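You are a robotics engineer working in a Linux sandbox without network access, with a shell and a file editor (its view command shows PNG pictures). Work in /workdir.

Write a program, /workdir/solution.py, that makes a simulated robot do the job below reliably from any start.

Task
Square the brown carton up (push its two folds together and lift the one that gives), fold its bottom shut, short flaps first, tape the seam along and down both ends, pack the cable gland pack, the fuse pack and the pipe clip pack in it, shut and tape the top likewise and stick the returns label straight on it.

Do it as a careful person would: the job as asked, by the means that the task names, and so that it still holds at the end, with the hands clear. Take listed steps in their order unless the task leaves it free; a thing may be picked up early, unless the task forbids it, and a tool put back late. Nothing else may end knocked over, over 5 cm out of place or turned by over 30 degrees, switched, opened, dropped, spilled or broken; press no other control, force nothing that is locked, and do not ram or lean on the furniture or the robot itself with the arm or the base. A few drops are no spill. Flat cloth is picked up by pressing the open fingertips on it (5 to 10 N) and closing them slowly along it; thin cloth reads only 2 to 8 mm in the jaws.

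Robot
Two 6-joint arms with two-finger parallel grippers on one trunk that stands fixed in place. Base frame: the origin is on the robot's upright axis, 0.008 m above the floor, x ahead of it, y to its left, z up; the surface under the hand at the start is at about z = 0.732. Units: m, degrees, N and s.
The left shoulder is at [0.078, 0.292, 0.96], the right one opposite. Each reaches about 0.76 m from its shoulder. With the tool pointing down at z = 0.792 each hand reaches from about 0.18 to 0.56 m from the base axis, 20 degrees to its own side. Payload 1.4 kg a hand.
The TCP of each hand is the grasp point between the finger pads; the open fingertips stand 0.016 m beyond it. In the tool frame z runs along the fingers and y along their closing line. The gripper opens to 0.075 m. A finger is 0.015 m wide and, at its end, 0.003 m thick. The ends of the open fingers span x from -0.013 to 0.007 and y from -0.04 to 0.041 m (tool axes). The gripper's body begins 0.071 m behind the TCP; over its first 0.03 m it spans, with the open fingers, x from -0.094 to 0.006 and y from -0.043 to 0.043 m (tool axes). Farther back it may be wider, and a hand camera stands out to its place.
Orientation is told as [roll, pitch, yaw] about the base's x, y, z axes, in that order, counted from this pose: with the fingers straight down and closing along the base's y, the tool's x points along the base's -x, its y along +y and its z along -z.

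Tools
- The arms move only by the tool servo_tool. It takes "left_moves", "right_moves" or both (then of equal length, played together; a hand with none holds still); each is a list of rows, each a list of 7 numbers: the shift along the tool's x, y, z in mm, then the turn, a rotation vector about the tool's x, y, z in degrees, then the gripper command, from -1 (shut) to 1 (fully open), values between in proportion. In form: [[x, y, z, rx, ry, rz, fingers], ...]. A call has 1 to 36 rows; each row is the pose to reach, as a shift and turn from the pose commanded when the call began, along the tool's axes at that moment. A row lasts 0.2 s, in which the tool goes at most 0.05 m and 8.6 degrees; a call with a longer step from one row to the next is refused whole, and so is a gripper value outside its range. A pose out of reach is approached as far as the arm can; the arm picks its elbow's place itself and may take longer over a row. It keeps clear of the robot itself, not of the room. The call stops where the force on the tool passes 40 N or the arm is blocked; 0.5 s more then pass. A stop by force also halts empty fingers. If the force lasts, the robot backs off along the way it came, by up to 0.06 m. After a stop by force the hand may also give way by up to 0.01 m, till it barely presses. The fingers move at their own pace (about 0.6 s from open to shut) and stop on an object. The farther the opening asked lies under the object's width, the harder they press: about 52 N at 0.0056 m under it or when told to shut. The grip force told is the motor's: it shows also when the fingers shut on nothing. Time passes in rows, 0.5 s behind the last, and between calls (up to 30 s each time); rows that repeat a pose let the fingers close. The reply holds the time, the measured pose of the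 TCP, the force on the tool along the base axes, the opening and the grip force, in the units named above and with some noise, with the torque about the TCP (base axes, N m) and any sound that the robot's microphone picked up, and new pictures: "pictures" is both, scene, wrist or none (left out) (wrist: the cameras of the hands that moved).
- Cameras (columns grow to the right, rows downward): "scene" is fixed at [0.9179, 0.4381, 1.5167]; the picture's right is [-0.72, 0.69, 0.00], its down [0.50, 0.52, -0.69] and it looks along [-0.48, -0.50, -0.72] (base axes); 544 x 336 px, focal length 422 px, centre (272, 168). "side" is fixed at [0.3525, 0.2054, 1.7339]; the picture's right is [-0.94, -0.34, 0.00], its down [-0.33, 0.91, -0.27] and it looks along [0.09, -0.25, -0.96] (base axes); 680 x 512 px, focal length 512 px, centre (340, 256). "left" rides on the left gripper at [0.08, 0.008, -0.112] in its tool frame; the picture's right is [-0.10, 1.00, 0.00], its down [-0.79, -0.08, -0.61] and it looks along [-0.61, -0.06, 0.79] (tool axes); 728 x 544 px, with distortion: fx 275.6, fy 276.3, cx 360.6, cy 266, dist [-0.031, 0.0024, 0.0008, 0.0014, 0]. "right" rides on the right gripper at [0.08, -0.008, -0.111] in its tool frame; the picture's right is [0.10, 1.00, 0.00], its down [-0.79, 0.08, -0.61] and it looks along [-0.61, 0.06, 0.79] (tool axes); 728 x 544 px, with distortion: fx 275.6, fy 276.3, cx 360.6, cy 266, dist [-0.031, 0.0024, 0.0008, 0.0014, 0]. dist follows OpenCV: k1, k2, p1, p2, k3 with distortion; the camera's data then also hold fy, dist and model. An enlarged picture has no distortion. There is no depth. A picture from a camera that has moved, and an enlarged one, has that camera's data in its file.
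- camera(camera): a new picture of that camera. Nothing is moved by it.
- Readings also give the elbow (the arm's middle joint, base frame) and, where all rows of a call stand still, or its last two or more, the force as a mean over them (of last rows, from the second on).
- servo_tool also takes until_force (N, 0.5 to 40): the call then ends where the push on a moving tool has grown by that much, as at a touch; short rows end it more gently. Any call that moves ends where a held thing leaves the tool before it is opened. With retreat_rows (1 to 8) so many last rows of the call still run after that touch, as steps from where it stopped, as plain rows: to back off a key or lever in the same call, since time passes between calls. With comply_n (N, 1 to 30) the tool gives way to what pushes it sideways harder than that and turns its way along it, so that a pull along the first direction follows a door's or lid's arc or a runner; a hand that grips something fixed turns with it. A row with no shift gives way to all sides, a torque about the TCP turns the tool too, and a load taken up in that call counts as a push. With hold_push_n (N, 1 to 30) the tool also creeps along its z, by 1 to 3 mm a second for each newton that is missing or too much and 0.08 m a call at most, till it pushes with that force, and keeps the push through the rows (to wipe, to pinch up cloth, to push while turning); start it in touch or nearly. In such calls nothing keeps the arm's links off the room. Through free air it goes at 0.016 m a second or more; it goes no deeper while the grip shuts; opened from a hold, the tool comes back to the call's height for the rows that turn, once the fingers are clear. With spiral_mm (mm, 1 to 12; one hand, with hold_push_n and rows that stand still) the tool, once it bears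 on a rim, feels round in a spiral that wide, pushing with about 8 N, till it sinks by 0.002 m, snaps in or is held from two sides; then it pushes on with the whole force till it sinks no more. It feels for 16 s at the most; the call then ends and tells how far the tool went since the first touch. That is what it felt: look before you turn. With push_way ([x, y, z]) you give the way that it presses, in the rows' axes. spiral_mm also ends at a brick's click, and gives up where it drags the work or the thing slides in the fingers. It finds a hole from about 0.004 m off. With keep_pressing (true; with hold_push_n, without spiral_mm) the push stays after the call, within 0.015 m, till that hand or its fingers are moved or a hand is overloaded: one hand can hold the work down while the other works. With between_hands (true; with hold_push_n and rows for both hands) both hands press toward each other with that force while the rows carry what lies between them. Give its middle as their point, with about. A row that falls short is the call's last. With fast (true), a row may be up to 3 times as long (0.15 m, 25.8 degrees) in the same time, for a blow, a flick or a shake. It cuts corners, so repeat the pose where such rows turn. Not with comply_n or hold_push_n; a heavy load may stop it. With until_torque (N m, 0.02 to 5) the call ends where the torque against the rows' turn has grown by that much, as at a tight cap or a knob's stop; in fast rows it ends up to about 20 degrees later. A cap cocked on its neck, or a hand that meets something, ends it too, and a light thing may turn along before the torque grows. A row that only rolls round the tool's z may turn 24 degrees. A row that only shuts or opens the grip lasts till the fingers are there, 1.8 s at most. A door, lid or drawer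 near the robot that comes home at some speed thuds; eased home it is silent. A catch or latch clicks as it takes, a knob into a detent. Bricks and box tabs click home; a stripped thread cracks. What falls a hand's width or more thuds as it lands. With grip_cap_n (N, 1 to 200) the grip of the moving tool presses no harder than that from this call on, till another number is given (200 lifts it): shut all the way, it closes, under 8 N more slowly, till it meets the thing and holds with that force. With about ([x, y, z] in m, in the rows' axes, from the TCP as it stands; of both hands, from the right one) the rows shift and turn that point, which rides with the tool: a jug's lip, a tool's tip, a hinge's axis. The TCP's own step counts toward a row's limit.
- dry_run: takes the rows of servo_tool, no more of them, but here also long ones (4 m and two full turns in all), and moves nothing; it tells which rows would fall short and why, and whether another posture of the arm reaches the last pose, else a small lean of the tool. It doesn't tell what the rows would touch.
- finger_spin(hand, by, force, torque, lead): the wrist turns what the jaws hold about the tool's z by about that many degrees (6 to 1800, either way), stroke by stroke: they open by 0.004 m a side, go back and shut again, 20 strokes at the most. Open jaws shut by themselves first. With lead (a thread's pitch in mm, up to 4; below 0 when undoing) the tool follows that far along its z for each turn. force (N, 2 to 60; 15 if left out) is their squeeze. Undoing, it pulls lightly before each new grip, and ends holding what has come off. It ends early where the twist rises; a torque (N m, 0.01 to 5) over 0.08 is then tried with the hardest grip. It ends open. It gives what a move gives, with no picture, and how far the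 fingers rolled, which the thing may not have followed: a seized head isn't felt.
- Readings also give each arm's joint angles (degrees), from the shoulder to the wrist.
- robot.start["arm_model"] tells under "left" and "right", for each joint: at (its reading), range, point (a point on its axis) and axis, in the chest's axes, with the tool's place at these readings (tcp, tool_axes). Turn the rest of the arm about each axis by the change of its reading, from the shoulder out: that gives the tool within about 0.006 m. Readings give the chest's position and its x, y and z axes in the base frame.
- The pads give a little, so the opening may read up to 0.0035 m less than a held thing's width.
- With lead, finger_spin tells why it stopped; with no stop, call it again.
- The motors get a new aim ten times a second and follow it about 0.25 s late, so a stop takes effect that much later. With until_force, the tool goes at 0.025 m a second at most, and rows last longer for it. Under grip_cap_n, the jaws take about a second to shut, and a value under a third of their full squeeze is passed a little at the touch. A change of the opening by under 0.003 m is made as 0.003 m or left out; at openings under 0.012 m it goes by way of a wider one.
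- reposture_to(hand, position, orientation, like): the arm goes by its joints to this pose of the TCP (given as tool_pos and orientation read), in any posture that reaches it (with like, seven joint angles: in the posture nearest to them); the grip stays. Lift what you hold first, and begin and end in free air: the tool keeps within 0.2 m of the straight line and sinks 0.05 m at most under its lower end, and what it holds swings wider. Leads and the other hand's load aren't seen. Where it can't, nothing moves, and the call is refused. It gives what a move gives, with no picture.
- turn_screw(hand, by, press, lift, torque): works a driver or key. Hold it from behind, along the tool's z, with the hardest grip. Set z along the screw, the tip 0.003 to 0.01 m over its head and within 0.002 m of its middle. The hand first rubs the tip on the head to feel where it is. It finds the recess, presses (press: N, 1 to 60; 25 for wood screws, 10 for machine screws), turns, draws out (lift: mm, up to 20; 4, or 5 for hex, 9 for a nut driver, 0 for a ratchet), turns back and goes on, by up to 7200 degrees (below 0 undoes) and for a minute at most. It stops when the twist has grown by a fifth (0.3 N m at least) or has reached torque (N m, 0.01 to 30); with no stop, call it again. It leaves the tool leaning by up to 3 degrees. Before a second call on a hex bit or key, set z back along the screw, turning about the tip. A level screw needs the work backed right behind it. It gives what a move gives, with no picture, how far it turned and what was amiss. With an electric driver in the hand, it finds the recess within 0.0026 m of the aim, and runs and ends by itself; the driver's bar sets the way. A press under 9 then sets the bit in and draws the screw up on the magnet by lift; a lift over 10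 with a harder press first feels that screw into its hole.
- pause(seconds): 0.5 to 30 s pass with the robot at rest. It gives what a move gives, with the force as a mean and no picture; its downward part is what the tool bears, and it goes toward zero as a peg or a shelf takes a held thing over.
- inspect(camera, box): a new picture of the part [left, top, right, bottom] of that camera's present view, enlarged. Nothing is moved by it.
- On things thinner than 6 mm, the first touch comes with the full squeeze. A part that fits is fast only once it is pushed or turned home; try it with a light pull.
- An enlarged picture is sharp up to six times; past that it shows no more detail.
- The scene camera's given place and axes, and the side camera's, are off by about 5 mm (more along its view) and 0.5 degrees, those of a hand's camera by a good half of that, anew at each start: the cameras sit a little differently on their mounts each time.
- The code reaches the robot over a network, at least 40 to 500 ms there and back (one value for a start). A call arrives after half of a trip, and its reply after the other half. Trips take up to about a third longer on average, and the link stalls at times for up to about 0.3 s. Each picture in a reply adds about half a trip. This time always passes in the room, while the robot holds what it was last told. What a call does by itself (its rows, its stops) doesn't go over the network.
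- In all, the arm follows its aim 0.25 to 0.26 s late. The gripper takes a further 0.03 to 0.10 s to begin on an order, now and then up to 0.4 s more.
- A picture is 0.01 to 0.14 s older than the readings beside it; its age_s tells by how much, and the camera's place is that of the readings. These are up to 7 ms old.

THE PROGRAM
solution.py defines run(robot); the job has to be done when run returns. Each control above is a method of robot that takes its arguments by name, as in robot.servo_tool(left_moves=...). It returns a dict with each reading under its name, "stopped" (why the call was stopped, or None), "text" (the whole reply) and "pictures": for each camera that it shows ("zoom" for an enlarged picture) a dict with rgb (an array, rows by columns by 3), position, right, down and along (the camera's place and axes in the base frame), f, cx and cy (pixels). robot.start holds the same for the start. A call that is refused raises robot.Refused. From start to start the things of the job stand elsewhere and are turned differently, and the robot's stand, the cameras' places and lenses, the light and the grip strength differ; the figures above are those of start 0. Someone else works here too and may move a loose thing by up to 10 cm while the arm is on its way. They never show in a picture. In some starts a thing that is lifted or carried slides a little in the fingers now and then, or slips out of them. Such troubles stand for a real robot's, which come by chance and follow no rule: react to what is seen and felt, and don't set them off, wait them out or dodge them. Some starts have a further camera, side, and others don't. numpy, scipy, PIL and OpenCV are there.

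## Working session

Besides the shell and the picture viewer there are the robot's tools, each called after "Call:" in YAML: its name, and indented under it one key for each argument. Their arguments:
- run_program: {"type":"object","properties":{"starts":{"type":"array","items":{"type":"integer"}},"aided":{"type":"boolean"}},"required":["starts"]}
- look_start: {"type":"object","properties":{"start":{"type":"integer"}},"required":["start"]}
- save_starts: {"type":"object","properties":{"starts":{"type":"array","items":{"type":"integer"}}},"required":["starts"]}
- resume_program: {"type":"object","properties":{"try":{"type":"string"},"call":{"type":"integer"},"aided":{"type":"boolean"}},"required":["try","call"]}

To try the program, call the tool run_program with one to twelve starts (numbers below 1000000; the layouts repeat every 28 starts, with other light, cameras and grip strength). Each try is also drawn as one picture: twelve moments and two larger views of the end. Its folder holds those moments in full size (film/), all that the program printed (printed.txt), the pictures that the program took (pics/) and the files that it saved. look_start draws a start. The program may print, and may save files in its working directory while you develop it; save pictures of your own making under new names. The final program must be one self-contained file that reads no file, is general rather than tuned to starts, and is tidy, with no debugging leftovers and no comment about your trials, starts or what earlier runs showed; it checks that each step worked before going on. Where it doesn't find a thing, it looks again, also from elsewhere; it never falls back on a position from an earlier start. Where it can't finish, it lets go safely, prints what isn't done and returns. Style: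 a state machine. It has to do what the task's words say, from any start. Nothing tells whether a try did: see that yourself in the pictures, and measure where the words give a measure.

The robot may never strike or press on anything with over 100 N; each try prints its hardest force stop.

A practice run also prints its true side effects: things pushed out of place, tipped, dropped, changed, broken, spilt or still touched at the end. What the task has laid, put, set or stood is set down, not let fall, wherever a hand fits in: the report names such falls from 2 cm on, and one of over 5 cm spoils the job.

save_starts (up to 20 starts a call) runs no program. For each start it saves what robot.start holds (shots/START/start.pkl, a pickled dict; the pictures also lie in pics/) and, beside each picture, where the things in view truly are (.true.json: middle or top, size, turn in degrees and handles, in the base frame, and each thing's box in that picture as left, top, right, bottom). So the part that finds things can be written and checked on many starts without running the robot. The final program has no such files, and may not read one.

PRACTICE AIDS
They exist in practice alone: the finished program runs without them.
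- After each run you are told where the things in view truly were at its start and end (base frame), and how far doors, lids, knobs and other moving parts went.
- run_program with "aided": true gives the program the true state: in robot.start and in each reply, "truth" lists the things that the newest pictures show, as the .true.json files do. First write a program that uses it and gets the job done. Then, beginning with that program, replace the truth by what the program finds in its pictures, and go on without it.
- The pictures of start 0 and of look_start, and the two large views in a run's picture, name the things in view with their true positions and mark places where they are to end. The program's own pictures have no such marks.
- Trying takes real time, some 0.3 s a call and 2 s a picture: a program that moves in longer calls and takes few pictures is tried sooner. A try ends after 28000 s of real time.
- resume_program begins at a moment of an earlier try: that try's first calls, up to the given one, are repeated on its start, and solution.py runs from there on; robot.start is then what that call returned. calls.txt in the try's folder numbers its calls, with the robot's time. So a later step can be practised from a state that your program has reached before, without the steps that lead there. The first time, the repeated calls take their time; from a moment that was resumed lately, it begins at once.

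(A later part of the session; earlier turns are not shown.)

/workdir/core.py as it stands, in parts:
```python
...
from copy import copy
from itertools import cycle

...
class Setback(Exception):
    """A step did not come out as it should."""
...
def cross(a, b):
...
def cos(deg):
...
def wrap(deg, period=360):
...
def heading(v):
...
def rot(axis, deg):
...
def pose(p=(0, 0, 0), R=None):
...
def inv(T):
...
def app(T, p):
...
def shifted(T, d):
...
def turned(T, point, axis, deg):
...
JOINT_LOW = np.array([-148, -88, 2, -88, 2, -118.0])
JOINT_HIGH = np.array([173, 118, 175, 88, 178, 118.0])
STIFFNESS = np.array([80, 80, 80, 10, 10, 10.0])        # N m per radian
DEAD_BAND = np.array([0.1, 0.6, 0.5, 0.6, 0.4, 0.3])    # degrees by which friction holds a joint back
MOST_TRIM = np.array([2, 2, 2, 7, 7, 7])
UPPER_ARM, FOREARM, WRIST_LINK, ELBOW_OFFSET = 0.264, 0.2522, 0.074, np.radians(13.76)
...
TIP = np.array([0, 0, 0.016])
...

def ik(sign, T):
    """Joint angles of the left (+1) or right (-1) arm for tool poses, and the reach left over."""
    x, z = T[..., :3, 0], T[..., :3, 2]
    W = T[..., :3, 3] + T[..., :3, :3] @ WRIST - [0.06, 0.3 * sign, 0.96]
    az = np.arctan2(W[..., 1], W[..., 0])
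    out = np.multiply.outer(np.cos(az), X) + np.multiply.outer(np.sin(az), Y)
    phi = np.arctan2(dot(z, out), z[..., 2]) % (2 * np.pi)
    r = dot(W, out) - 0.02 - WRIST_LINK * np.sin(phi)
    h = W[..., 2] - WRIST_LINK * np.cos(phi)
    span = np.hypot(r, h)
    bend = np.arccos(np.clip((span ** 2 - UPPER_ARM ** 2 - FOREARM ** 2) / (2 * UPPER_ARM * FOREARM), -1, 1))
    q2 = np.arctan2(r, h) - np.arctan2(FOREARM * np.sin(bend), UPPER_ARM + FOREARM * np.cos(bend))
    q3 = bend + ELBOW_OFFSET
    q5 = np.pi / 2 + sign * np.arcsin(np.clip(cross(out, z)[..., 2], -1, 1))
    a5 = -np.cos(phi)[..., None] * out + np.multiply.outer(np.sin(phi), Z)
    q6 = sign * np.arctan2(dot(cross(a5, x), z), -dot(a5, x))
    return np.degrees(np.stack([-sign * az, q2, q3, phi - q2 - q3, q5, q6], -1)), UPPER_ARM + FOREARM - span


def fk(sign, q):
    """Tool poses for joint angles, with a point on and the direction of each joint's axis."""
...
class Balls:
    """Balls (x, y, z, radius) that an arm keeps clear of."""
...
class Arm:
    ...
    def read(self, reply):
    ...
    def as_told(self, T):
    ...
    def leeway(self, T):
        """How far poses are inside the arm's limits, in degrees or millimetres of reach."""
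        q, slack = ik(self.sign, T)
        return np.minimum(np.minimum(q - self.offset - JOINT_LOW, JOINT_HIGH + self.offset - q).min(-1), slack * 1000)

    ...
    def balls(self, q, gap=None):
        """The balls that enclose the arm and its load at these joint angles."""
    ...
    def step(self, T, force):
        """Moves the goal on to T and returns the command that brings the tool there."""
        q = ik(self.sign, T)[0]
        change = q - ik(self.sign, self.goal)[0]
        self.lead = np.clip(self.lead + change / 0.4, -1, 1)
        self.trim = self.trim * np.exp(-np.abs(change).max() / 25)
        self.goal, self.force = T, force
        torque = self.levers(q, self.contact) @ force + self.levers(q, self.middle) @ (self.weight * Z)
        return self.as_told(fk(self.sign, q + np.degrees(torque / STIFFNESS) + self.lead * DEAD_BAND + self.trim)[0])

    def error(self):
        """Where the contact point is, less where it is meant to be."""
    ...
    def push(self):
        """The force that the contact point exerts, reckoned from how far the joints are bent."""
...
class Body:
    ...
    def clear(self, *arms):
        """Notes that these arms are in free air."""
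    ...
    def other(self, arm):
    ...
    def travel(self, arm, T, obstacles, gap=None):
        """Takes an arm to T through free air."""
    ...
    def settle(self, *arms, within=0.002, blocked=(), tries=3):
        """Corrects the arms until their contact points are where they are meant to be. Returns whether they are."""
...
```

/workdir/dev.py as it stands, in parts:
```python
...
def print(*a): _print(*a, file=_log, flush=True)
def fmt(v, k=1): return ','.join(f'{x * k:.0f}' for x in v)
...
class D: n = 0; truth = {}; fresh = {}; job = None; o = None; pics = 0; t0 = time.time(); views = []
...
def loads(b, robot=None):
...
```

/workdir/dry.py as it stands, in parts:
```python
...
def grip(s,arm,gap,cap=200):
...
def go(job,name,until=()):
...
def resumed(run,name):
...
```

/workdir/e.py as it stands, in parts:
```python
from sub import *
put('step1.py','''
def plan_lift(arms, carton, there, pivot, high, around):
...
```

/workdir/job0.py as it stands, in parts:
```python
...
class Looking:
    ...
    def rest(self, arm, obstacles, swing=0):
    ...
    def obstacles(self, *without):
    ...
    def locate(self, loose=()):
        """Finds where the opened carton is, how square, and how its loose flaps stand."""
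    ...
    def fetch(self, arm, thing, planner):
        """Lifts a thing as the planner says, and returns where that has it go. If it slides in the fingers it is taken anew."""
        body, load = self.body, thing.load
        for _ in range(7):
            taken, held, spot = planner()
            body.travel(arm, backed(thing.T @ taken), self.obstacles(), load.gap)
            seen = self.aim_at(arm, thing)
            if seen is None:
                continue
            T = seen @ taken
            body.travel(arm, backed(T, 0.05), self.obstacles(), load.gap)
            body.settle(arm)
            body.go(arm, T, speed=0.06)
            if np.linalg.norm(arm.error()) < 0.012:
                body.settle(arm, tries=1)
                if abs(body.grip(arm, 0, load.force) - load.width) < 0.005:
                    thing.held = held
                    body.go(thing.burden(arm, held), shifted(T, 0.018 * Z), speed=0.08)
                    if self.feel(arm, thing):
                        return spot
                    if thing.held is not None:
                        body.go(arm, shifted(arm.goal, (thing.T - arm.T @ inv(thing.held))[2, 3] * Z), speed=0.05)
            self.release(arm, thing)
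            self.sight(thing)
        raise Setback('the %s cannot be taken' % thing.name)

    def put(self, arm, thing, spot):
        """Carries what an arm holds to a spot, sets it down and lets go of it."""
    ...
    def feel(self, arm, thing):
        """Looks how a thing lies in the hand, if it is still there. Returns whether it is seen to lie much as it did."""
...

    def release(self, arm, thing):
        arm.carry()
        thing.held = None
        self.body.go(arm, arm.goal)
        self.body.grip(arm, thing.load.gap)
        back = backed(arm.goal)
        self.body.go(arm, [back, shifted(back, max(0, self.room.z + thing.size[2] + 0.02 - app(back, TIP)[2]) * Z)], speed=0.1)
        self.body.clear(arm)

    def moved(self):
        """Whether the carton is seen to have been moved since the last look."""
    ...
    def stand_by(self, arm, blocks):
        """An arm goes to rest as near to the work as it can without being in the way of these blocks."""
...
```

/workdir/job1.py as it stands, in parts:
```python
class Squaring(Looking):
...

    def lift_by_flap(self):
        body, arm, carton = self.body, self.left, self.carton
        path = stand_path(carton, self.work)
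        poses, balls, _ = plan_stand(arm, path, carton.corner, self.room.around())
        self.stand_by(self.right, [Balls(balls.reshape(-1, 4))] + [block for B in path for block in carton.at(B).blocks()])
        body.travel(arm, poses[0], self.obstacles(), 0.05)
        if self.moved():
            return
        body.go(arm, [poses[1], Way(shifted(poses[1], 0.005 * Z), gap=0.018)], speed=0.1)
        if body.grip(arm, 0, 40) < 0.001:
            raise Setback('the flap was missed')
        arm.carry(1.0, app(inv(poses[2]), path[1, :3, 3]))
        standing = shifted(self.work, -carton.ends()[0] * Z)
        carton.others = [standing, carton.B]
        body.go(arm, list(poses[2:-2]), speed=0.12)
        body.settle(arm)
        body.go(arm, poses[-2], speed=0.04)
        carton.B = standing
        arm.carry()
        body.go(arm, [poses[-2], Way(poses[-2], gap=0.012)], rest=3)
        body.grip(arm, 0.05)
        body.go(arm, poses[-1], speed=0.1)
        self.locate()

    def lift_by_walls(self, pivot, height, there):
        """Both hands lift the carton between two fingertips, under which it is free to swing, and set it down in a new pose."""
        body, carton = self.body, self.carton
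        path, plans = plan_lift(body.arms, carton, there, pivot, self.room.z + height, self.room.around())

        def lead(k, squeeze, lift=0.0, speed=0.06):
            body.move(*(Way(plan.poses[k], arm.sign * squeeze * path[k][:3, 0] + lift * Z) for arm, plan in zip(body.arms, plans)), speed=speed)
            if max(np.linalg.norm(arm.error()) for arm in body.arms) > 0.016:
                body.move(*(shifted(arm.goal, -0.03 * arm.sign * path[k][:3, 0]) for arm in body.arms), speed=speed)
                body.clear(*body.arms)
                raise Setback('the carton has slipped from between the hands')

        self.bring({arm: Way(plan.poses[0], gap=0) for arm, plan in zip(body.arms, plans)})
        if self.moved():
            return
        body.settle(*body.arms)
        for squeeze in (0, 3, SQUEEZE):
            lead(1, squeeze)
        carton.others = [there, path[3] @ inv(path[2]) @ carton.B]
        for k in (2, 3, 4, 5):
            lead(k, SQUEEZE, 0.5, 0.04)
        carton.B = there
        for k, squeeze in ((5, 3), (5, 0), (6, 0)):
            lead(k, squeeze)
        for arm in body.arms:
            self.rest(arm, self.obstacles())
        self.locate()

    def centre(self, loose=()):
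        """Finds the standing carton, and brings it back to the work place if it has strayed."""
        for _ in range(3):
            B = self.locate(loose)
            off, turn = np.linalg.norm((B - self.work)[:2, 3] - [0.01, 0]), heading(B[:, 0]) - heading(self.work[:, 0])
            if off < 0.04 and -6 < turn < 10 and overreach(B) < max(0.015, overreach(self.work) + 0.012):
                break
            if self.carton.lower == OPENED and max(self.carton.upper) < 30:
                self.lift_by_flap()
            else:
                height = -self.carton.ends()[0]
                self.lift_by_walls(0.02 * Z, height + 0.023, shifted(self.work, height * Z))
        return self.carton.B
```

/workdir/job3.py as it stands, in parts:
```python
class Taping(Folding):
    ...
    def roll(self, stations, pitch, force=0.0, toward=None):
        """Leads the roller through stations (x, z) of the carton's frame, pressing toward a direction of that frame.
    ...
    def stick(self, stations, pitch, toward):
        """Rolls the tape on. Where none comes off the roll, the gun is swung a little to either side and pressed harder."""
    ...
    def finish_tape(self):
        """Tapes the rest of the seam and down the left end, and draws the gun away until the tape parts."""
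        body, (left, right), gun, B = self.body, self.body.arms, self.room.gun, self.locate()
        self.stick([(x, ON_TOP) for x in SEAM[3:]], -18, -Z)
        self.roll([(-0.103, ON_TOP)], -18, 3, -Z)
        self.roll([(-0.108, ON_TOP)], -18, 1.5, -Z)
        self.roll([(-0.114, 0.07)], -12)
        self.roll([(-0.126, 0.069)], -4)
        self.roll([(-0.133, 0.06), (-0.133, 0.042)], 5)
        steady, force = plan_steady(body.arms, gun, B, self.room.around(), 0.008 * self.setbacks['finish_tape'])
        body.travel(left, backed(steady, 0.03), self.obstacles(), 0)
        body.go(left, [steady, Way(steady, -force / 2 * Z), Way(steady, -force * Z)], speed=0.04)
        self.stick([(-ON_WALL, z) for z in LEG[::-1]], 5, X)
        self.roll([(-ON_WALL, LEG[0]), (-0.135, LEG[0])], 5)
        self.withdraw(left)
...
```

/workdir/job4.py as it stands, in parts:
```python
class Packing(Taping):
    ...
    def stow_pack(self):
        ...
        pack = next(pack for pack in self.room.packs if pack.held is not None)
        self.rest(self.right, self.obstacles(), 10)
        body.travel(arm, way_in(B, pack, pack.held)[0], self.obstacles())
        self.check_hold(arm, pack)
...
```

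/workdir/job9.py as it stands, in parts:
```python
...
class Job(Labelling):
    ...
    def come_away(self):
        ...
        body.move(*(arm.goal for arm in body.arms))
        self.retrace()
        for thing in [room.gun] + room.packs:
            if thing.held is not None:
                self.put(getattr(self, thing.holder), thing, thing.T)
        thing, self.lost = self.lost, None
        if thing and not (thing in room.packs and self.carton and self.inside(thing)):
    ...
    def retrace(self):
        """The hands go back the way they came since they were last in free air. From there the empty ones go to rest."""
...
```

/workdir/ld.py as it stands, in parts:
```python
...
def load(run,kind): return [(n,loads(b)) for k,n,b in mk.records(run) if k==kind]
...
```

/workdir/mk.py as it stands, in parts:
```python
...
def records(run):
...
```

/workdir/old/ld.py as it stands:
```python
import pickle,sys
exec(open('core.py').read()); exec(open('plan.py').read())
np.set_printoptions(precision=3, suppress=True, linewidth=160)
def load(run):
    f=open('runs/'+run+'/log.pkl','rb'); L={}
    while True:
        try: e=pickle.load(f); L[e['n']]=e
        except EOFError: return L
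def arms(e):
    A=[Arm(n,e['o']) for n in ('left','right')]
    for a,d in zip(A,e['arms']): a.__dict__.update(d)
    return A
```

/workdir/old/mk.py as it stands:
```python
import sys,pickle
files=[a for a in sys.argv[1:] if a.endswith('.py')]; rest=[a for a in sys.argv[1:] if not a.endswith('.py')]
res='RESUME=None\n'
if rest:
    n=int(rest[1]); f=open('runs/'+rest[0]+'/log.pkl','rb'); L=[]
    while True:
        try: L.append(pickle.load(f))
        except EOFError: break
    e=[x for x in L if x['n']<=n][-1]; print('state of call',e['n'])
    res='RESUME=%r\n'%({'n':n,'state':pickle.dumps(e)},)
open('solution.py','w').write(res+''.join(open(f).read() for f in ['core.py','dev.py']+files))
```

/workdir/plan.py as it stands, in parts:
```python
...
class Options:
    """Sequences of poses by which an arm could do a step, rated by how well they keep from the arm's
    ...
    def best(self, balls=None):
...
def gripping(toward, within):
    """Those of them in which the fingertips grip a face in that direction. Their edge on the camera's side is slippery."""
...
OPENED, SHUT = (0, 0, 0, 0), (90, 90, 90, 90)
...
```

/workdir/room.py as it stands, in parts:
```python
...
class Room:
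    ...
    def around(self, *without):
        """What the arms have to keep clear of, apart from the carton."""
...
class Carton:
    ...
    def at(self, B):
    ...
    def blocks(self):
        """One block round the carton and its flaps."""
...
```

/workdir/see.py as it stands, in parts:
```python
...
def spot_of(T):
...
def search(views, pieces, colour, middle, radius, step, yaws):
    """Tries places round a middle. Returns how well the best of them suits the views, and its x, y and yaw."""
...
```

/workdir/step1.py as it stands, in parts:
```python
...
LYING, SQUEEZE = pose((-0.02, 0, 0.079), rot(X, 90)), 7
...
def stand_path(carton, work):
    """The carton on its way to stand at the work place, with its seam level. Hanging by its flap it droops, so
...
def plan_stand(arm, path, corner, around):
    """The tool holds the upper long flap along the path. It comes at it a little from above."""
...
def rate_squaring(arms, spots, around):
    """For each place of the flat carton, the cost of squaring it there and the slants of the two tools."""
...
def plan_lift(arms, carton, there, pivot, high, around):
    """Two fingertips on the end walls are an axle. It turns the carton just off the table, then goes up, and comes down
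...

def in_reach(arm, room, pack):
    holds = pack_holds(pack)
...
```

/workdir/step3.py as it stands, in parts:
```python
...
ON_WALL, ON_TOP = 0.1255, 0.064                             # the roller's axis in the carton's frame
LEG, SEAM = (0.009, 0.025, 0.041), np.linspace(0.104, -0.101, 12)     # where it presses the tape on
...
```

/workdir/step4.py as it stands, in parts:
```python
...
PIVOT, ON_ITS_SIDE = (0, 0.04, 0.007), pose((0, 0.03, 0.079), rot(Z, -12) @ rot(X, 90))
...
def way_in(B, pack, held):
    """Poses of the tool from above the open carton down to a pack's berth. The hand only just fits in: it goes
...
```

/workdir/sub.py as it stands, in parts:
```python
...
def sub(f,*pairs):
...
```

```bash
cd /workdir && W=190 ./rg 119_76 682 712 "settle" c | cut -c1-150 | sed 's/# wall.*//' | head -30; echo; W=190 ./rg 119_57 660 700 "settle" c | cut -c1-150 | sed 's/# wall.*//' | head -24; echo;  W=190 ./rg 119_57 368 378 "settle" c | cut -c1-170 | sed 's/# wall.*@/@/'; echo; W=190 ./rg 119_90 436 452 "settle" c | cut -c1-150 | sed 's/# wall.*//'
```

```text
 682 cover l 388,-39,842 e -11,4,-13 F 1,-0,-24 g 44 
~ 684 carton 0.9658119658119658 2 share 0.97 443,-86,799 y-44.2 c93 90,90,90,90 
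= 684 start_tape 1038s wall 88 bbf=90 btf=90 fbf=90 ftf=90 lbf=90 ltf=90 rtf=90 @452,-86,796 y-44 t90
!STOP 685 stopped in row 7 right hand: the held thing left the tool; the commanded pose is now the measured one
!SETBACK 686 an arm has met something [start_tape:2168, travel:449, go:439, move:389, play:2503, play:432]
 687 come_away l 398,-45,857 e -2,-2,2 F 1,-1,-3 g 45 | r 559,-259,946 e 3,3,29 F 0,0,-3 g 0 
 688 retrace l 398,-45,857 e -1,-2,2 F 1,-1,-3 g 45 
 689 retrace l 398,-45,857 e -1,-2,2 F 1,-1,-3 g 45 
 690 retrace l 399,-45,862 e -1,-2,1 F -0,1,1 g 45 
 691 retrace l 399,-45,868 e -0,-1,-1 F -1,1,3 g 49 
 692 retrace l 399,-45,872 e -0,-1,-4 F -1,1,4 g 54 
 693 travel l 303,300,1023 e -4,0,1 F 2,-0,-6 g 0 
 694 travel r 596,-355,837 e 10,6,37 F -1,-1,-3 g 0 
 695 come_away l 303,300,1023 e -4,0,1 F 2,-0,-6 g 0 | r 461,-502,778 e 3,-0,4 F -1,-0,-0 g 0 
 696 travel l 303,300,1023 e -4,0,1 F 2,-0,-6 g 0 
 697 retrace r 461,-502,778 e 3,-0,4 F -1,-0,-0 g 0 
 698 travel r 305,-301,1021 e -2,-1,-1 F -1,-0,1 g 0 
~ 699 tape gun True 1 share 0.96 523,-401, 69 518,-438,772, 69.0
= 699 take_gun 1058s wall 88 bbf=90 btf=53 ftf=53 ltf=89 rtf=89 @458,-58,796 y-56 t90
~ 703 carton 0.7766497461928934 4 share 0.78 449,-57,799 y-55.8 c93 90,122,90,54 
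 704 travel l 356,70,808 e -14,11,-11 F 6,-10,-1 g 0 
 705 travel r 538,-171,821 e 3,-1,-1 F -0,0,0 g 0 
~ 709 carton 0.658203125 4 share 0.66 450,-58,799 y-55.5 c92 90,122,90,54 
 712 lead l 382,40,816 e -2,2,-3 F 5,-9,-2 g 0 | r 521,-150,821 e -0,-1,-1 F 0,1,-0 g 0 

 661 grip l 620,155,757 e 1,0,0 F 1,0,-3 g 53 
 662 fetch l 601,136,778 e -2,1,-1 F 1,-0,-2 g 50 
~ 663 hold -1,0,-2, 0,0,0, 602,136,776 603,134,783, 6
= 663 stow_pack 985s wall 88 bbf=90 rbf=90 @466,-136,802 y-46 t90
 664 travel r 301,-258,1021 e -2,-1,-1 F -0,-0,0 g 0 
!STOP 665 stopped in row 5 left hand: the held thing left the tool; the commanded pose is now the measured one
!SETBACK 666 an arm has met something [stow_pack:2253, travel:449, go:439, move:389, play:2503, play:432]
 667 come_away l 620,54,945 e 3,-1,0 F -1,0,0 g 0 | r 301,-259,1022 e -3,-2,-0 F -0,-0,-0 g 0 
 668 travel r 305,-302,1022 e -3,-2,0 F -0,-0,-1 g 0 
!reach 669 left [ 27. 83. 14. 71. 142. 71.]
 669 travel l 604,133,800 e -0,1,5 F -2,0,1 g 0 
!reach 670 left [ 27. 83. 14. 71. 141. 71.]
 670 come_away l 620,151,796 e 1,-0,4 F -1,0,0 g 0 | r 305,-302,1022 e -3,-2,0 F -0,0,-1 g 0 
 671 travel r 305,-302,1022 e -3,-2,0 F -0,0,-1 g 0 
!reach 672 left [ 27. 83. 14. 71. 141. 71.]
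 672 retrace l 618,152,794 e -1,1,2 F -0,0,0 g 0 
 673 travel l 307,297,1020 e -0,-3,-2 F -1,0,2 g 0 
 674 travel l 288,382,1019 e -4,-2,-3 F -1,-0,3 g 0 
 675 travel r 456,-177,984 e 2,0,1 F 1,1,-1 g 0 
~ 679 pipe clip pack True 3 share 0.95 650,98, 40 652,102,769, -139.0
= 679 take_pack 1000s wall 88 bbf=90 fbf=90 rbf=90 @466,-136,802 y-46 t90
~ 682 carton 0.6014625228519196 3 share 0.60 465,-140,803 y-46.4 c93 0,0,0,0 
 683 travel l 621,102,823 e -1,2,2 F 0,-0,-1 g 75 
 685 travel l 628,100,803 e -1,-2,1 F -0,0,0 g 75 

 368 roll r 372,-60,937 e -2,5,-4 F -2,-1,2 g 22 @452,-137,876 y-43 t90 
 369 roll r 367,-60,945 e -2,1,-2 F -2,-1,3 g 22 @452,-137,876 y-43 t90 
 370 roll r 361,-53,947 e 0,-1,0 F -2,-0,2 g 22 @452,-137,876 y-43 t90 
 371 roll r 355,-47,937 e -0,-0,-0 F -1,0,2 g 22 @452,-137,876 y-43 t90 
 372 roll r 355,-47,919 e -0,-0,-0 F -1,0,1 g 22 @452,-137,876 y-43 t90 
 373 travel l 462,-70,956 e 4,1,-0 F 1,-2,-0 g 0 @452,-137,876 y-43 t90 
 374 finish_tape l 460,-80,922 e -1,6,-8 F 1,-1,-16 g 0 @452,-137,876 y-43 t90 
 375 roll l 458,-79,920 e -3,7,-10 F -2,1,-16 g 0 | r 366,-59,929 e 5,-6,13 F 4,-2,-2 g 22 @454,-138,876 y-43 t90 rip
 376 roll l 458,-79,920 e -3,6,-10 F -2,2,-16 g 0 | r 372,-49,926 e 11,3,26 F 7,-3,-7 g 22 @454,-138,876 y-43 t90 
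!SETBACK 376 the roller is off the seam [finish_tape:2193, stick:2158, roll:2142]
 377 come_away l 462,-86,928 e 1,-1,-2 F 1,-1,-0 g 0 | r 359,-47,894 e -1,5,-7 F 3,0,-2 g 22 @454,-140,876 y-43 t90 
 378 retrace l 462,-86,928 e 1,-1,-2 F 0,-1,0 g 0 | r 359,-47,894 e -1,5,-7 F 3,0,-2 g 22 @454,-140,876 y-43 t90 

 437 grip l 590,286,753 e -0,-0,1 F 2,-0,-5 g 53 
 438 fetch l 557,279,768 e -6,0,-6 F 0,-1,1 g 53 
~ 439 hold -2,0,-2, 0,0,0, 556,279,765 559,280,770, 2
= 439 stow_pack 742s wall 88 bbf=90 rbf=90 @408,-142,793 y-46 t90
 440 travel r 304,-258,1021 e -0,-1,-1 F -0,-0,1 g 0 
 441 travel l 453,-173,989 e -0,-3,-1 F 1,-1,-1 g 53 
~ 442 hold 1,0,0, 0,0,0, 453,-173,990 450,-171,991, 36
~ 445 carton 0.735812133072407 3 share 0.74 405,-145,796 y-45.5 c92 0,0,0,0 
 446 stow_pack l 452,-173,987 e -1,-4,-3 F 2,-1,-1 g 53 
!SHORT 449 left row 7 row 7: the arm would meet the other arm; short by 0.009 m and 1.0 degrees
!SETBACK 450 an arm has met something [stow_pack:2259, go:439, move:389, play:2503, play:432]
 451 come_away l 454,-167,930 e 3,-2,5 F -0,-0,-1 g 53 | r 304,-258,1021 e -0,-1,-1 F -0,-0,1 g 0 
 452 travel r 307,-300,1021 e -0,-0,-1 F -0,-0,1 g 0 
```

```bash
cd /workdir && cat sub.py dry.py; cat da; cat mk.py
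```

```text
import re
def sub(f,*pairs):
    s=open(f).read()
    for a,b in zip(pairs[::2],pairs[1::2]):
        assert s.count(a)>=1,(f,a); s=s.replace(a,b)
    open(f,'w').write(s)
def put(f,code):
    """replace (or append) the functions/methods given in code"""
    s=open(f).read(); ind=re.match(r'\n*( *)',code).group(1)
    for part in re.split(r'\n+(?=%s(?:def|class) )'%ind,code.strip('\n')):
        head=re.match(r' *(?:def|class) \w+',part).group()
        m=re.search(r'^%s\b.*?(?=\n+ {0,%d}\S|\n*\Z)'%(re.escape(head),len(ind)),s,re.M|re.S)
        s=s[:m.start()]+part+s[m.end():] if m else s.rstrip('\n')+('\n\n' if ind else '\n\n\n')+part+'\n'
    open(f,'w').write(s)
"""dry.py RUN state [as] | dry.py L[,L..]|all [dz] : run the job with perfect arms and eyes"""
import os; os.environ['OMP_NUM_THREADS']='1'
exec(open('ld.py').read())
OUT=[]
def play(s,rows,options):
    for a in rows[0]:
        a.T=a.told=a.goal; a.command=rows[-1][a][0]; a.q=ik(a.sign,a.T)[0]
        a.gap=max(a.order,getattr(a,'width',0))
        if a.order>0.011: a.width=0; a.gap=a.order
        l=leeway(a.sign,np.array([r[a][0] for r in rows])).min()
        if l<0.01: OUT.append('reach(%s %s %.0f)'%([f for f in traceback.extract_stack() if f.name not in ('play','move','go')][-1].name,a.name[0],l))
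    s.heard='rip'+' snap'*(traceback.extract_stack()[-4].name=='finish_tape' and traceback.extract_stack()[-3].name=='go'); return True
Body.play=play; Body.wait=lambda s,t:None
def grip(s,arm,gap,cap=200):
    f=sys._getframe(1).f_locals; arm.order=gap
    arm.width=(f['load'].width if 'load' in f else 0.004) if gap==0 else 0; arm.gap=max(gap,arm.width); return arm.gap
Body.grip=grip
Eyes.view=lambda *a,**k:None; Eyes.close_ups=lambda *a:[]; Looking.glances=lambda *a:[]
Carton.find=Thing.find=lambda *a,**k:True; Thing.find_hold=lambda s,*a:a[2]
if os.path.exists('drystub.py'): exec(open('drystub.py').read())
def go(job,name,until=()):
    OUT.clear(); st=getattr(job,name); t=time.time()
    try:
        while st and st.__name__ not in until: name=st.__name__; st=st()
        r='ok'
    except Setback as e: r='SETBACK %s %s'%(e,'>'.join(dict.fromkeys(f.name for f in traceback.extract_tb(e.__traceback__)[2:] if f.name[0] not in '<_')))
    return '%s %s %.0fs %s'%(name,r,time.time()-t,' '.join(dict.fromkeys(OUT)))
def fresh(L,dz=0):
    class R: start=pickle.load(open(glob.glob('shots/*/start.pkl')[0],'rb'))
    job=Job(R); job.room=room=upgrade(loads(open('lay.pkl','rb').read())[L]); dz=0.737+dz-room.z; room.z+=dz
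    for t in [room.flat,room.gun,room.label,room.leaflet]+room.packs: t.T=shifted(t.T,dz*Z)
    for a in job.body.arms: a.goal=a.T=a.told=a.command=fk(a.sign,REST)[0]; a.q=REST
    return job
def resumed(run,name):
    job=state(run,name.split('#')[0],int((name+'#0').split('#')[1]))['job']; upgrade(job.room); job.carton and job.carton.__dict__.setdefault('others',[])
    job.__dict__.setdefault('lost', None); job.torn=False; job.setbacks=Counter(); job.__dict__.setdefault('done', {'pack the ' + p.name for p in job.__dict__.get('packed', [])}); job.body.__dict__.setdefault('trail',[])
    for a in job.body.arms: a.width=a.gap*(a.order==0)
    return job
def one(a):
    try: return '%d %s'%(a[0],go(fresh(*a),'arrange'))
    except Exception: return '%d %s'%(a[0],str([(f.name,f.lineno) for f in traceback.extract_tb(sys.exc_info()[2])][-2:])+repr(sys.exc_info()[1]))
if __name__=='__main__' and len(sys.argv)>1:
    A=sys.argv[1:]
    if '_' in A[0]:
        print(go(resumed(*A[:2]),A[-1].split('#')[0]))
    else:
        import multiprocessing as mp
        with mp.Pool() as p: print('\n'.join(p.map(one,[(L,float((A+[0])[1])) for L in (sorted(loads(open('lay.pkl','rb').read())) if A[0]=='all' else map(int,A[0].split(',')))],1)))
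#!/bin/sh
python3 dry.py "$@" | sed 's/check_label ok [0-9]*s//; s/st[01]:[012]\.[0-9]//g; s/aside. //g; s/slide2 //; s/reach([a-z_]* r -[0-9])//g; s/SETBACK //' | tr '\n' ';' | tr -s ' ' | cut -c1-2500
"""mk.py [until=state,..] [try state[#k]] [as=state] [extra.py ..] | final"""
import sys,pickle,glob,re
def source():
    s=''.join(open(f).read() for f in ['core.py','plan.py','see.py','room.py']+sorted(glob.glob('step?.py'))+sorted(glob.glob('job?.py')))
    return s.replace('STEPS',re.findall(r'^class (\w+)',s.split('class Job(')[0],re.M)[-1])
def records(run):
    f=open('runs/'+run+'/log.pkl','rb')
    while True:
        try: yield pickle.load(f)
        except EOFError: return
if __name__=='__main__':
    A=sys.argv[1:]
    if A==['final']: open('solution.py','w').write(source()); sys.exit()
    kw=dict(a.split('=') for a in A if '=' in a); rest=[a for a in A if '=' not in a and not a.endswith('.py')]; res=None
    if rest:
        ns=[int(l.split()[1]) for l in open('runs/%s/log.txt'%rest[0]) if l.startswith('= ') and l.split()[2]==rest[1].split('#')[0]]
        n=ns[int((rest[1]+'#0').split('#')[1])]; res={'n':n,'state':[b for k,m,b in records(rest[0]) if k=='state' and m==n and rest[1].split('#')[0].encode() in b][0],'as':kw.get('as')}; print('resume',rest[0],n)
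    open('solution.py','w').write(source()+'\nRESUME=%r\nUNTIL=%r\n'%(res,kw.get('until','').split(','))+''.join(open(f).read() for f in ['dev.py']+[a for a in A if a.endswith('.py')]))
```

```bash
cd /workdir && cat > t2.py <<'E'
from sub import *
sub('core.py','''def ik(sign, T):
    """Joint angles of the left (+1) or right (-1) arm for tool poses, and the reach left over."""''','''def ik(sign, T, least_bend=0):
    """Joint angles of the left (+1) or right (-1) arm for tool poses, and the reach left over."""''',
'(2 * UPPER_ARM * FOREARM), -1, 1))','(2 * UPPER_ARM * FOREARM), -1, cos(least_bend)))',
'''        q, slack = ik(self.sign, T)
        return np.minimum(np.minimum(q - self.offset - JOINT_LOW, JOINT_HIGH + self.offset - q).min(-1), slack * 1000)''',
'''        q, slack = ik(self.sign, pose(-self.shift) @ T)
        return np.minimum(np.minimum(q - self.offset - JOINT_LOW, JOINT_HIGH + self.offset - q).min(-1), slack * 1000 - 3)''',
'''        return self.as_told(fk(self.sign, q + np.degrees(torque / STIFFNESS) + self.lead * DEAD_BAND + self.trim)[0])''',
'''        command = self.as_told(fk(self.sign, q + np.degrees(torque / STIFFNESS) + self.lead * DEAD_BAND + self.trim)[0])
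        return fk(self.sign, ik(self.sign, command, LEAST_BEND)[0])[0]''',
'''MOST_TRIM = np''','''LEAST_BEND = 12                                         # an elbow that is stretched straight may lock
MOST_TRIM = np''')
sub('job0.py','''                body.settle(arm, tries=1)
                if abs(body.grip''','''                if not self.ease(arm):
                    body.settle(arm, tries=1)
                if abs(body.grip''',
'''        self.body.go(arm, arm.goal)
        self.body.grip(arm, thing.load.gap)
''','''        if not self.ease(arm):
            self.body.go(arm, arm.goal)
        self.body.grip(arm, thing.load.gap)
        self.body.clear(arm)
''','''    def release(self''','''    def ease(self, arm):
        """An arm that has come down on something sooner than expected stops leaning on it. Returns whether it had."""
        leans = arm.push()[2] < -7 and arm.error()[2] > 0.0015
        if leans:
            self.body.go(arm, shifted(arm.goal, arm.error()[2] * Z), speed=0.06)
        return leans

    def release(self''')
sub('job9.py','''        self.retrace()
        for thing in [room.gun] + room.packs:
            if thing.held is not None:
                self.put(getattr(self, thing.holder), thing, thing.T)
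''','''        held = {getattr(self, thing.holder): thing for thing in [room.gun] + room.packs if thing.held is not None}
        for arm in [arm for arm in held if arm.gap < 0.01]:
            self.lost = held.pop(arm)
            self.feel(arm, self.lost)
        self.retrace()
        for arm, thing in held.items():
            self.put(arm, thing, thing.T)
''')
sub('job4.py','''        self.rest(self.right, self.obstacles(), 10)
''','''        self.stand_by(self.right, [Balls(arm.balls(ik(arm.sign, way_in(B, pack, pack.held))[0]).reshape(-1, 4))])
''')
sub('job3.py','''        self.stick([(-ON_WALL, z)''','''        self.roll([(-ON_WALL, LEG[2])], 5, 2, X)
        self.stick([(-ON_WALL, z)''')
E
python3 t2.py; cat > t1.py <<'E'
import sys; sys.argv=sys.argv[:1]; exec(open('dry.py').read())
job=resumed('119_start27','turn'); room=job.room; c=job.carton
print(spot_of(c.B),spot_of(job.work),spot_of(room.leaflet.T),spot_of(room.gun.T),spot_of(room.label.T))
for dx,dy,yaw in [(0,0,0),(0,0,-4),(0,0,-8),(-.01,0,0),(-.02,0,0),(-.02,0,-8)]:
    k=c.at(shifted(turned(c.B,c.B[:3,3],Z,yaw),[dx,dy,0]))
    for name,a in (('turn',(job.work@ON_ITS_SIDE,PIVOT,room.z+.187)),('centre',(shifted(job.work,(c.B[2,3]-room.z)*Z)@pose(R=rot(X,180)),-.02*Z,c.B[2,3]+.023))):
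        try: print(dx,dy,yaw,name,[round(p.cost,1) for p in plan_lift(job.body.arms,k,*a,room.around())[1]])
        except Setback as e: print(dx,dy,yaw,name,e)
job=resumed('119_start69','stand'); room=job.room; c=job.carton
print(spot_of(c.B),spot_of(room.flat.T@LYING),spot_of(job.work),c.corner)
for dx in (0,.01,.02,.03,.04):
  for yaw in (0,5):
    try: print(dx,yaw,plan_stand(job.left,stand_path(c.at(shifted(turned(c.B,c.B[:3,3],Z,yaw),dx*X)),job.work),c.corner,room.around()).cost)
    except Setback as e: print(dx,yaw,e)
E
python3 t1.py; grep "^~.*carton" runs/119_start69/log.txt | cut -c1-150
```

```text
[np.float64(0.5250407202810564), np.float64(-0.08989934863302218), np.float64(-34.83019140877511)] [np.float64(0.5150000000000001), np.float64(-0.09499999999999992), np.float64(-42.0)] [np.float64(0.8035696192270296), np.float64(-0.4059738866713024), np.float64(-91.85608024129216)] [np.float64(0.46426027546358367), np.float64(-0.46305396727495274), np.float64(49.35176551948756)] [np.float64(0.7807295421510129), np.float64(-0.040838271190680606), np.float64(-105.59746613254495)]
0 0 0 turn the right arm has no room
0 0 0 centre the right arm cannot reach
0 0 -4 turn [np.float64(0.2), np.float64(5.6)]
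0 0 -4 centre the right arm has no room
0 0 -8 turn [np.float64(0.2), np.float64(3.3)]
0 0 -8 centre [np.float64(0.2), np.float64(7.5)]
-0.01 0 0 turn the right arm has no room
-0.01 0 0 centre the right arm has no room
-0.02 0 0 turn the right arm has no room
-0.02 0 0 centre the right arm has no room
-0.02 0 -8 turn [np.float64(0.2), np.float64(3.3)]
-0.02 0 -8 centre [np.float64(0.2), np.float64(7.3)]
[np.float64(0.3069659998073843), np.float64(-0.2304802298311914), np.float64(-103.83888398790559)] [np.float64(0.3512001085801887), np.float64(-0.24711622726754418), np.float64(-105.59178322116728)] [np.float64(0.4), np.float64(-0.13499999999999995), np.float64(-46.0)] 93.2910017449765
0 0 the left arm has no room
0 5 the left arm has no room
0.01 0 the left arm has no room
0.01 5 the left arm has no room
0.02 0 the left arm has no room
0.02 5 the left arm has no room
0.03 0 5.902638074587886
0.03 5 the left arm has no room
0.04 0 5.903409244082254
0.04 5 the left arm has no room
~ 59 carton True 3 share 0.95 ('346,-266', -106) ('366,-193,748', -106.0)
~ 85 carton True 4 share 0.93 ('346,-266', -106) ('366,-193,748', -106.0)
~ 111 carton 0.6673684210526316 4 share 0.67 307,-230,828 y-103.8 c93 0,0,0,0 # wall 92  @306,-229,825 y-104 t0
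```

```bash
cd /workdir && cat > t1.py <<'E'
exec(open('ld.py').read())
for f in sorted(glob.glob('runs/1[01]*/log.txt')+glob.glob('runs/09[34]*/log.txt')):
    run=f.split('/')[1]; t=open(f).read()
    if ' square ' not in t or ' stand ' not in t: continue
    b=next(b for k,n,b in mk.records(run) if k=='state' and n==int(re.search(r'= (\d+) stand',t)[1]))
    job=loads(b)['job']; F=job.room.flat.T; D=inv(F)@job.carton.B
    print(run[:3],run[9:],fmt(F[:2,3],1000),round(heading(F[:,0])),'|',fmt(D[:2,3],1000),round(heading(D[:,0])),rate_squaring(job.body.arms,F[None],job.room.around(*job.room.packs))[1][0],end=' ;; ')
E
python3 t1.py
```

```text
093 34 494,-126 -94 | -10,-4 -3 [10 20] ;; 093 36 450,-37 -71 | -19,1 -4 [10 20] ;; 093 47 472,-182 -93 | -23,-0 -2 [ 0 20] ;; 093 53 365,-238 -102 | -19,2 -1 [ 0 10] ;; 094 56 434,-131 -86 | 54,13 -1 [20 10] ;; 094 58 457,-179 -101 | -14,-1 -2 [10 10] ;; 094 59 464,-249 -93 | 13,30 6 [30 20] ;; 094 60 456,-144 -90 | -11,3 0 [10 10] ;; 094 64 441,-18 -71 | -19,-4 -2 [ 0 20] ;; 104 65 449,-41 -78 | -19,-3 -1 [ 0 10] ;; 104 67 483,-86 -92 | -13,1 -2 [20 10] ;; 104 68 463,-110 -101 | -20,0 0 [10 20] ;; 104 69 347,-267 -106 | -23,2 -1 [ 0 10] ;; 104 70 465,-197 -105 | -17,-1 -2 [20  0] ;; 104 71 337,-97 -102 | -20,0 0 [0 0] ;; 104 72 403,-242 -101 | -19,-3 -2 [10 20] ;; 110 27 501,-226 -100 | -23,-2 -3 [20 20] ;; 110 57 396,-220 -111 | -6,1 -1 [10  0] ;; 110 66 516,-132 -91 | -12,5 0 [10 10] ;; 110 68 462,-110 -101 | -17,-4 -4 [10 20] ;; 110 69 347,-267 -106 | -20,2 -1 [ 0 10] ;; 110 73 444,-110 -108 | -19,0 -1 [10 10] ;; 110 74 390,-180 -102 | -16,-44 5 [ 0 10] ;; 119 27 518,-208 -99 | -20,-3 -4 [20 20] ;; 119 57 392,-288 -111 | -17,-2 -1 [20 10] ;; 119 69 346,-266 -106 | -24,-47 2 [ 0 10] ;; 119 71 331,-112 -94 | -16,-2 -1 [ 0 10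] ;; 119 75 472,-187 -93 | -22,-0 -2 [ 0 20] ;; 119 76 432,2 -69 | -18,-3 -2 [ 0 20] ;; 119 90 413,-96 -104 | -18,-10 0 [0 0] ;; 
```

```bash
cd /workdir && W=190 ./rg 119_69 94 111 "settle" c | cut -c1-170 ; grep -n "= .* square\|= .* stand" runs/110_start74/log.txt | head -3; grep -B16 -m1 "= .* stand" runs/110_start74/log.txt | cut -c1-160
```

```text
 94 squeeze l 399,-88,748 e -3,-4,-3 F -3,-11,-1 g 0 | r 305,-403,850 e -2,24,16 F 3,10,-5 g 19 # wall 45 @351,-240,804 y-107 t0 
 95 squeeze l 399,-87,748 e -3,-3,-3 F -2,-7,-1 g 0 | r 310,-387,864 e -2,19,8 F 1,4,-1 g 25 # wall 55 @354,-232,812 y-107 t0 
 96 squeeze l 400,-86,748 e -2,-1,-3 F -1,-4,-2 g 0 | r 319,-372,879 e -0,7,2 F 1,3,-1 g 25 # wall 61 @358,-224,820 y-106 t1 
 97 squeeze l 400,-86,748 e -2,-1,-2 F -1,-3,-1 g 0 | r 325,-342,892 e -4,5,-1 F 1,3,-1 g 25 # wall 73 @362,-210,826 y-106 t1 
 98 squeeze l 391,-102,793 e -7,-6,-3 F -1,-2,2 g 0 | r 330,-328,901 e -2,7,2 F 1,2,-0 g 25 # wall 96 @358,-210,853 y-106 t10 
 99 squeeze l 385,-126,840 e -8,-10,0 F -0,-2,2 g 0 | r 335,-315,905 e -1,7,2 F 1,2,-0 g 25 # wall 118 @354,-214,879 y-102 t22 
 100 squeeze l 379,-147,872 e -8,-9,2 F -1,-2,2 g 0 | r 339,-307,907 e 1,5,4 F 1,3,-1 g 26 # wall 129 @300,-212,890 y-99 t29 
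 101 squeeze l 377,-159,894 e -3,5,-4 F -1,-6,0 g 0 | r 344,-304,905 e 3,-2,3 F 2,7,-1 g 25 # wall 135 @300,-216,902 y-97 t37 
 103 squeeze l 384,-151,836 e -1,-7,4 F -0,-1,-0 g 0 | r 335,-315,902 e -0,6,1 F -1,-1,-0 g 26 # wall 125 rbf=2 @302,-213,872 y-102 t21 
 104 squeeze l 388,-141,751 e 1,-3,2 F -0,-1,-0 g 0 | r 331,-331,899 e -2,3,-1 F -0,-1,1 g 26 # wall 98 @307,-224,828 y-104 t1 
 105 squeeze l 385,-137,748 e -2,0,-1 F -0,0,-0 g 0 | r 325,-355,902 e -1,1,1 F -0,-0,-0 g 26 # wall 93 @306,-228,825 y-104 t0 
 106 squeeze l 388,-135,748 e -2,-7,4 F -0,2,-1 g 0 | r 317,-385,907 e -0,1,1 F -0,-1,1 g 26 # wall 92 @306,-229,825 y-104 t0 
!reach 107 right [-50. 28. 92. 91. 43. -52.]
!SHORT 107 right row 3 row 3: joint 4 at its end 1 is at the shoulder; short by 0.01 m and 0.0 degrees
 107 let_go l 393,-98,781 e -4,1,-3 F 0,1,1 g 0 | r 305,-415,931 e 3,7,-6 F -3,-6,6 g 26 # wall 92 @306,-229,825 y-104 t0 
~ 111 carton 0.6673684210526316 4 share 0.67 307,-230,828 y-103.8 c93 0,0,0,0 # wall 92 @306,-229,825 y-104 t0
= 111 stand 244s wall 92 @306,-229,825 y-104 t0
!SETBACK 111 the left arm has no room [stand:1930, lift_by_flap:1936, plan_stand:1224, __init__:516]
55:= 90 square 218s wall 2  @396,-178,756 y-102 t0
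81:= 122 stand 262s wall 92  @354,-155,828 y-96 t0
95:= 138 stand 289s wall 90  @438,-86,875 y-45 t90
  103 squeeze l 429,-3,751 e -4,-9,-3 F -4,-18,-5 g 0 | r 356,-350,806 e -2,15,8 F 4,17,-2 g 10 # wall 22  @399,-172,780 y-101 t0 
  104 squeeze l 430,-2,751 e -4,-7,-3 F -3,-15,-4 g 0 | r 357,-344,823 e -3,11,5 F 3,14,-3 g 14 # wall 29  @399,-168,790 y-101 t0 
  105 squeeze l 430,-0,751 e -3,-6,-3 F -2,-11,-2 g 0 | r 361,-329,846 e -2,13,10 F 3,11,-5 g 18 # wall 41  @401,-160,802 y-101 t0 
  106 squeeze l 431,1,751 e -2,-5,-2 F -1,-7,-0 g 0 | r 365,-308,867 e -1,14,8 F 1,5,-3 g 26 # wall 55  @403,-148,814 y-102 t0 
  107 squeeze l 432,2,750 e -2,-3,-2 F -1,-4,-2 g 0 | r 370,-288,881 e -1,7,2 F 1,3,-1 g 26 # wall 64  @406,-138,821 y-102 t0 
  108 squeeze l 431,2,750 e -2,-3,-2 F -1,-3,-1 g 0 | r 377,-259,890 e -2,3,-5 F 1,3,-0 g 26 # wall 76  @408,-124,826 y-102 t1 
  109 squeeze l 425,-15,798 e -6,-8,0 F -0,-2,3 g 0 | r 379,-243,901 e -2,6,0 F 1,2,-0 g 26 # wall 98  @405,-124,855 y-102 t11 
  110 squeeze l 421,-38,843 e -6,-10,1 F -1,-2,2 g 0 | r 382,-229,908 e -1,7,3 F 1,3,-0 g 26 # wall 118  @399,-128,881 y-97 t22 
  111 squeeze l 416,-60,874 e -6,-11,2 F -0,-2,2 g 0 | r 384,-218,910 e -2,8,5 F 1,2,0 g 26 # wall 134  @353,-128,890 y-91 t29 
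  112 squeeze l 419,-61,887 e 2,14,-13 F -1,-8,2 g 0 | r 390,-217,909 e 2,-1,5 F 2,8,-2 g 26 # wall 135  @357,-127,897 y-91 t34 
  114 squeeze l 418,-61,834 e -3,-6,0 F -0,-1,0 g 0 | r 382,-230,903 e -2,5,0 F -0,-0,-0 g 26 # wall 126  @352,-132,870 y-94 t20 
  115 squeeze l 420,-51,752 e -2,-2,0 F 0,-1,-1 g 0 | r 379,-246,900 e -2,2,-3 F -0,-0,-0 g 26 # wall 100  @356,-145,826 y-96 t0 
  116 squeeze l 422,-49,754 e 0,-0,3 F 0,-1,-2 g 0 | r 374,-269,903 e -2,2,0 F -1,-1,0 g 26 # wall 92  @354,-154,828 y-96 t0 
  117 squeeze l 424,-44,750 e -1,-5,5 F 0,1,-1 g 0 | r 368,-302,907 e -2,0,-1 F -0,0,-1 g 26 # wall 92  @354,-155,828 y-96 t0 
  118 let_go l 427,-10,785 e -4,0,-0 F 0,1,1 g 0 | r 356,-339,937 e -1,0,-1 F -1,0,-0 g 26 # wall 92  @354,-155,828 y-96 t0 
~ 122 carton 0.8574766355140186 4 share 0.86 350,-156,830 y-96.1 c93 0,0,0,0 # wall 92  @354,-155,828 y-96 t0
= 122 stand 262s wall 92  @354,-155,828 y-96 t0
```

```bash
cd /workdir && cat > t2.py <<'E'
from sub import *
sub('step1.py','''def in_reach(''','''def plan_shove(arms, carton, there, around):
    """One fingertip pushes low on a wall, so that the carton slides and turns toward a pose. Returns the arm and its poses."""
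    B, found = carton.B, []
    up, half = B[2, :3].round(), np.array([0.114, 0.079, 0.05])
    wanted = np.r_[(there - B)[:2, 3], 0.3 * np.radians(wrap(heading(there[:, 0]) - heading(B[:, 0])))]
    for out, along, arm in product([out for out in (X, -X, Y, -Y) if not out @ up], (-0.8, 0, 0.8), arms):
        lever, push = B[:3, :3] @ (half * (out + along * cross(up, out))), -B[:3, :3] @ out
        spin = cross(lever, push)[2] / (0.1 ** 2 + lever @ lever)
        motion = np.r_[(push - spin * cross(Z, lever))[:2], 0.3 * spin]
        length = min(0.05, wanted @ motion / (motion @ motion))
        if length > 0.005:
            R, off = gripping(push, 61)
            poses = at([B[:3, 3] + lever - 0.04 * Z + d * push for d in (-0.025, length)], R)
            with suppress(Setback):
                plan = Options(arm, poses, [around + carton.blocks(), around], 0, 2 * off).best()
                found.append((plan.cost + 200 * np.linalg.norm(wanted - length * motion), arm, plan.poses))
    if not found:
        raise Setback('the carton is out of reach')
    return min(found, key=lambda way: way[0])[1:]


def in_reach(''')
sub('core.py','import cycle','import cycle, product')
sub('job1.py','''        path, plans = plan_lift(body.arms, carton, there, pivot, self.room.z + height, self.room.around())
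''','''        try:
            path, plans = plan_lift(body.arms, carton, there, pivot, self.room.z + height, self.room.around())
        except Setback:
            return self.shove(there)
''','''        poses, balls, _ = plan_stand(arm, path, carton.corner, self.room.around())
''','''        try:
            poses, balls, _ = plan_stand(arm, path, carton.corner, self.room.around())
        except Setback:
            return self.lift_by_walls(0.02 * Y, 0.102, self.work @ ON_ITS_SIDE if carton.lower == SHUT else self.room.flat.T @ LYING)
''','''    def lift_by_flap(self):
''','''    def lift_by_flap(self):
        """Where the hand cannot get at the flap, the carton is only brought back to where it ought to lie."""
''','''    def centre(self''','''    def shove(self, there):
        arm, poses = plan_shove(self.body.arms, self.carton, there, self.room.around())
        self.rest(self.body.other(arm), self.obstacles(), -20)
        self.body.travel(arm, poses[0], self.obstacles(), 0)
        if not self.moved():
            self.body.go(arm, list(poses[::-1]), speed=0.04)
            self.rest(arm, self.obstacles())
            self.locate()

    def centre(self''')
E
python3 t2.py; cat drystub.py; cat > t1.py <<'E'
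import sys; sys.argv=sys.argv[:1]; exec(open('dry.py').read())
job=resumed('119_start27','turn'); room=job.room; c=job.carton
t=time.time(); arm,P=plan_shove(job.body.arms,c,job.work@ON_ITS_SIDE,room.around()); print(arm.name,app(inv(c.B),[app(T,TIP) for T in P]),time.time()-t)
job=resumed('119_start69','stand'); room=job.room; c=job.carton
print([p.cost for p in plan_lift(job.body.arms,c,room.flat.T@LYING,.02*Y,room.z+.102,room.around())[1]])
E
python3 t1.py; python3 mk.py until=take_pack 119_start27 turn_over
```

```text
@patch(Looking)
def put_aside(old,s,pack,c): OUT.append('aside'+pack.name[0]+'2'*bool(s.carton)); return old(s,pack,c)
@patch(Looking)
def slide(old,s,arms,*a): OUT.append('slide%d'%len(arms)); return old(s,arms,*a)

Labelling.shows_white=lambda *a:False; Thing.refine=lambda s,v,z,g,p=0:(1,place(g,z))
class _V:
    def read(s,c,p): return np.ones(p.shape[:-1]),np.ones(p.shape[:-1],bool)
Eyes.view=lambda *a,**k:_V()

@patch(Squaring)
def lift_by_flap(old,s):
    p=plan_stand(s.left,stand_path(s.carton,s.work),90,s.room.around()); OUT.append('st%d:%.1f'%(s.carton.lower==SHUT,p.cost)); return old(s)

if os.environ.get('J'):
    @patch(Squaring)
    def stand(old,s):
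        if s.carton.B[2,2]>0.5:
            r=np.random.default_rng(int(1e4*s.room.flat.T[0,3])+len(OUT)); a=r.integers(8)*45; t=r.choice([-8,0,8]); d=float(os.environ['J'])
            s.carton.B=shifted(s.carton.B,d*rot(Z,a)@X)@pose(R=rot(Z,t)); OUT.clear(); OUT.append('(%s y%.0f)'%(fmt(s.carton.B[:2,3],1000),heading(s.carton.B[:,0])))
        return old(s)
right [[-0.091  0.104  0.04 ]
 [-0.091  0.029  0.04 ]] 0.16199684143066406
[np.float64(0.13964566656331215), np.float64(0.6000529188845876)]
resume 119_start27 381
```

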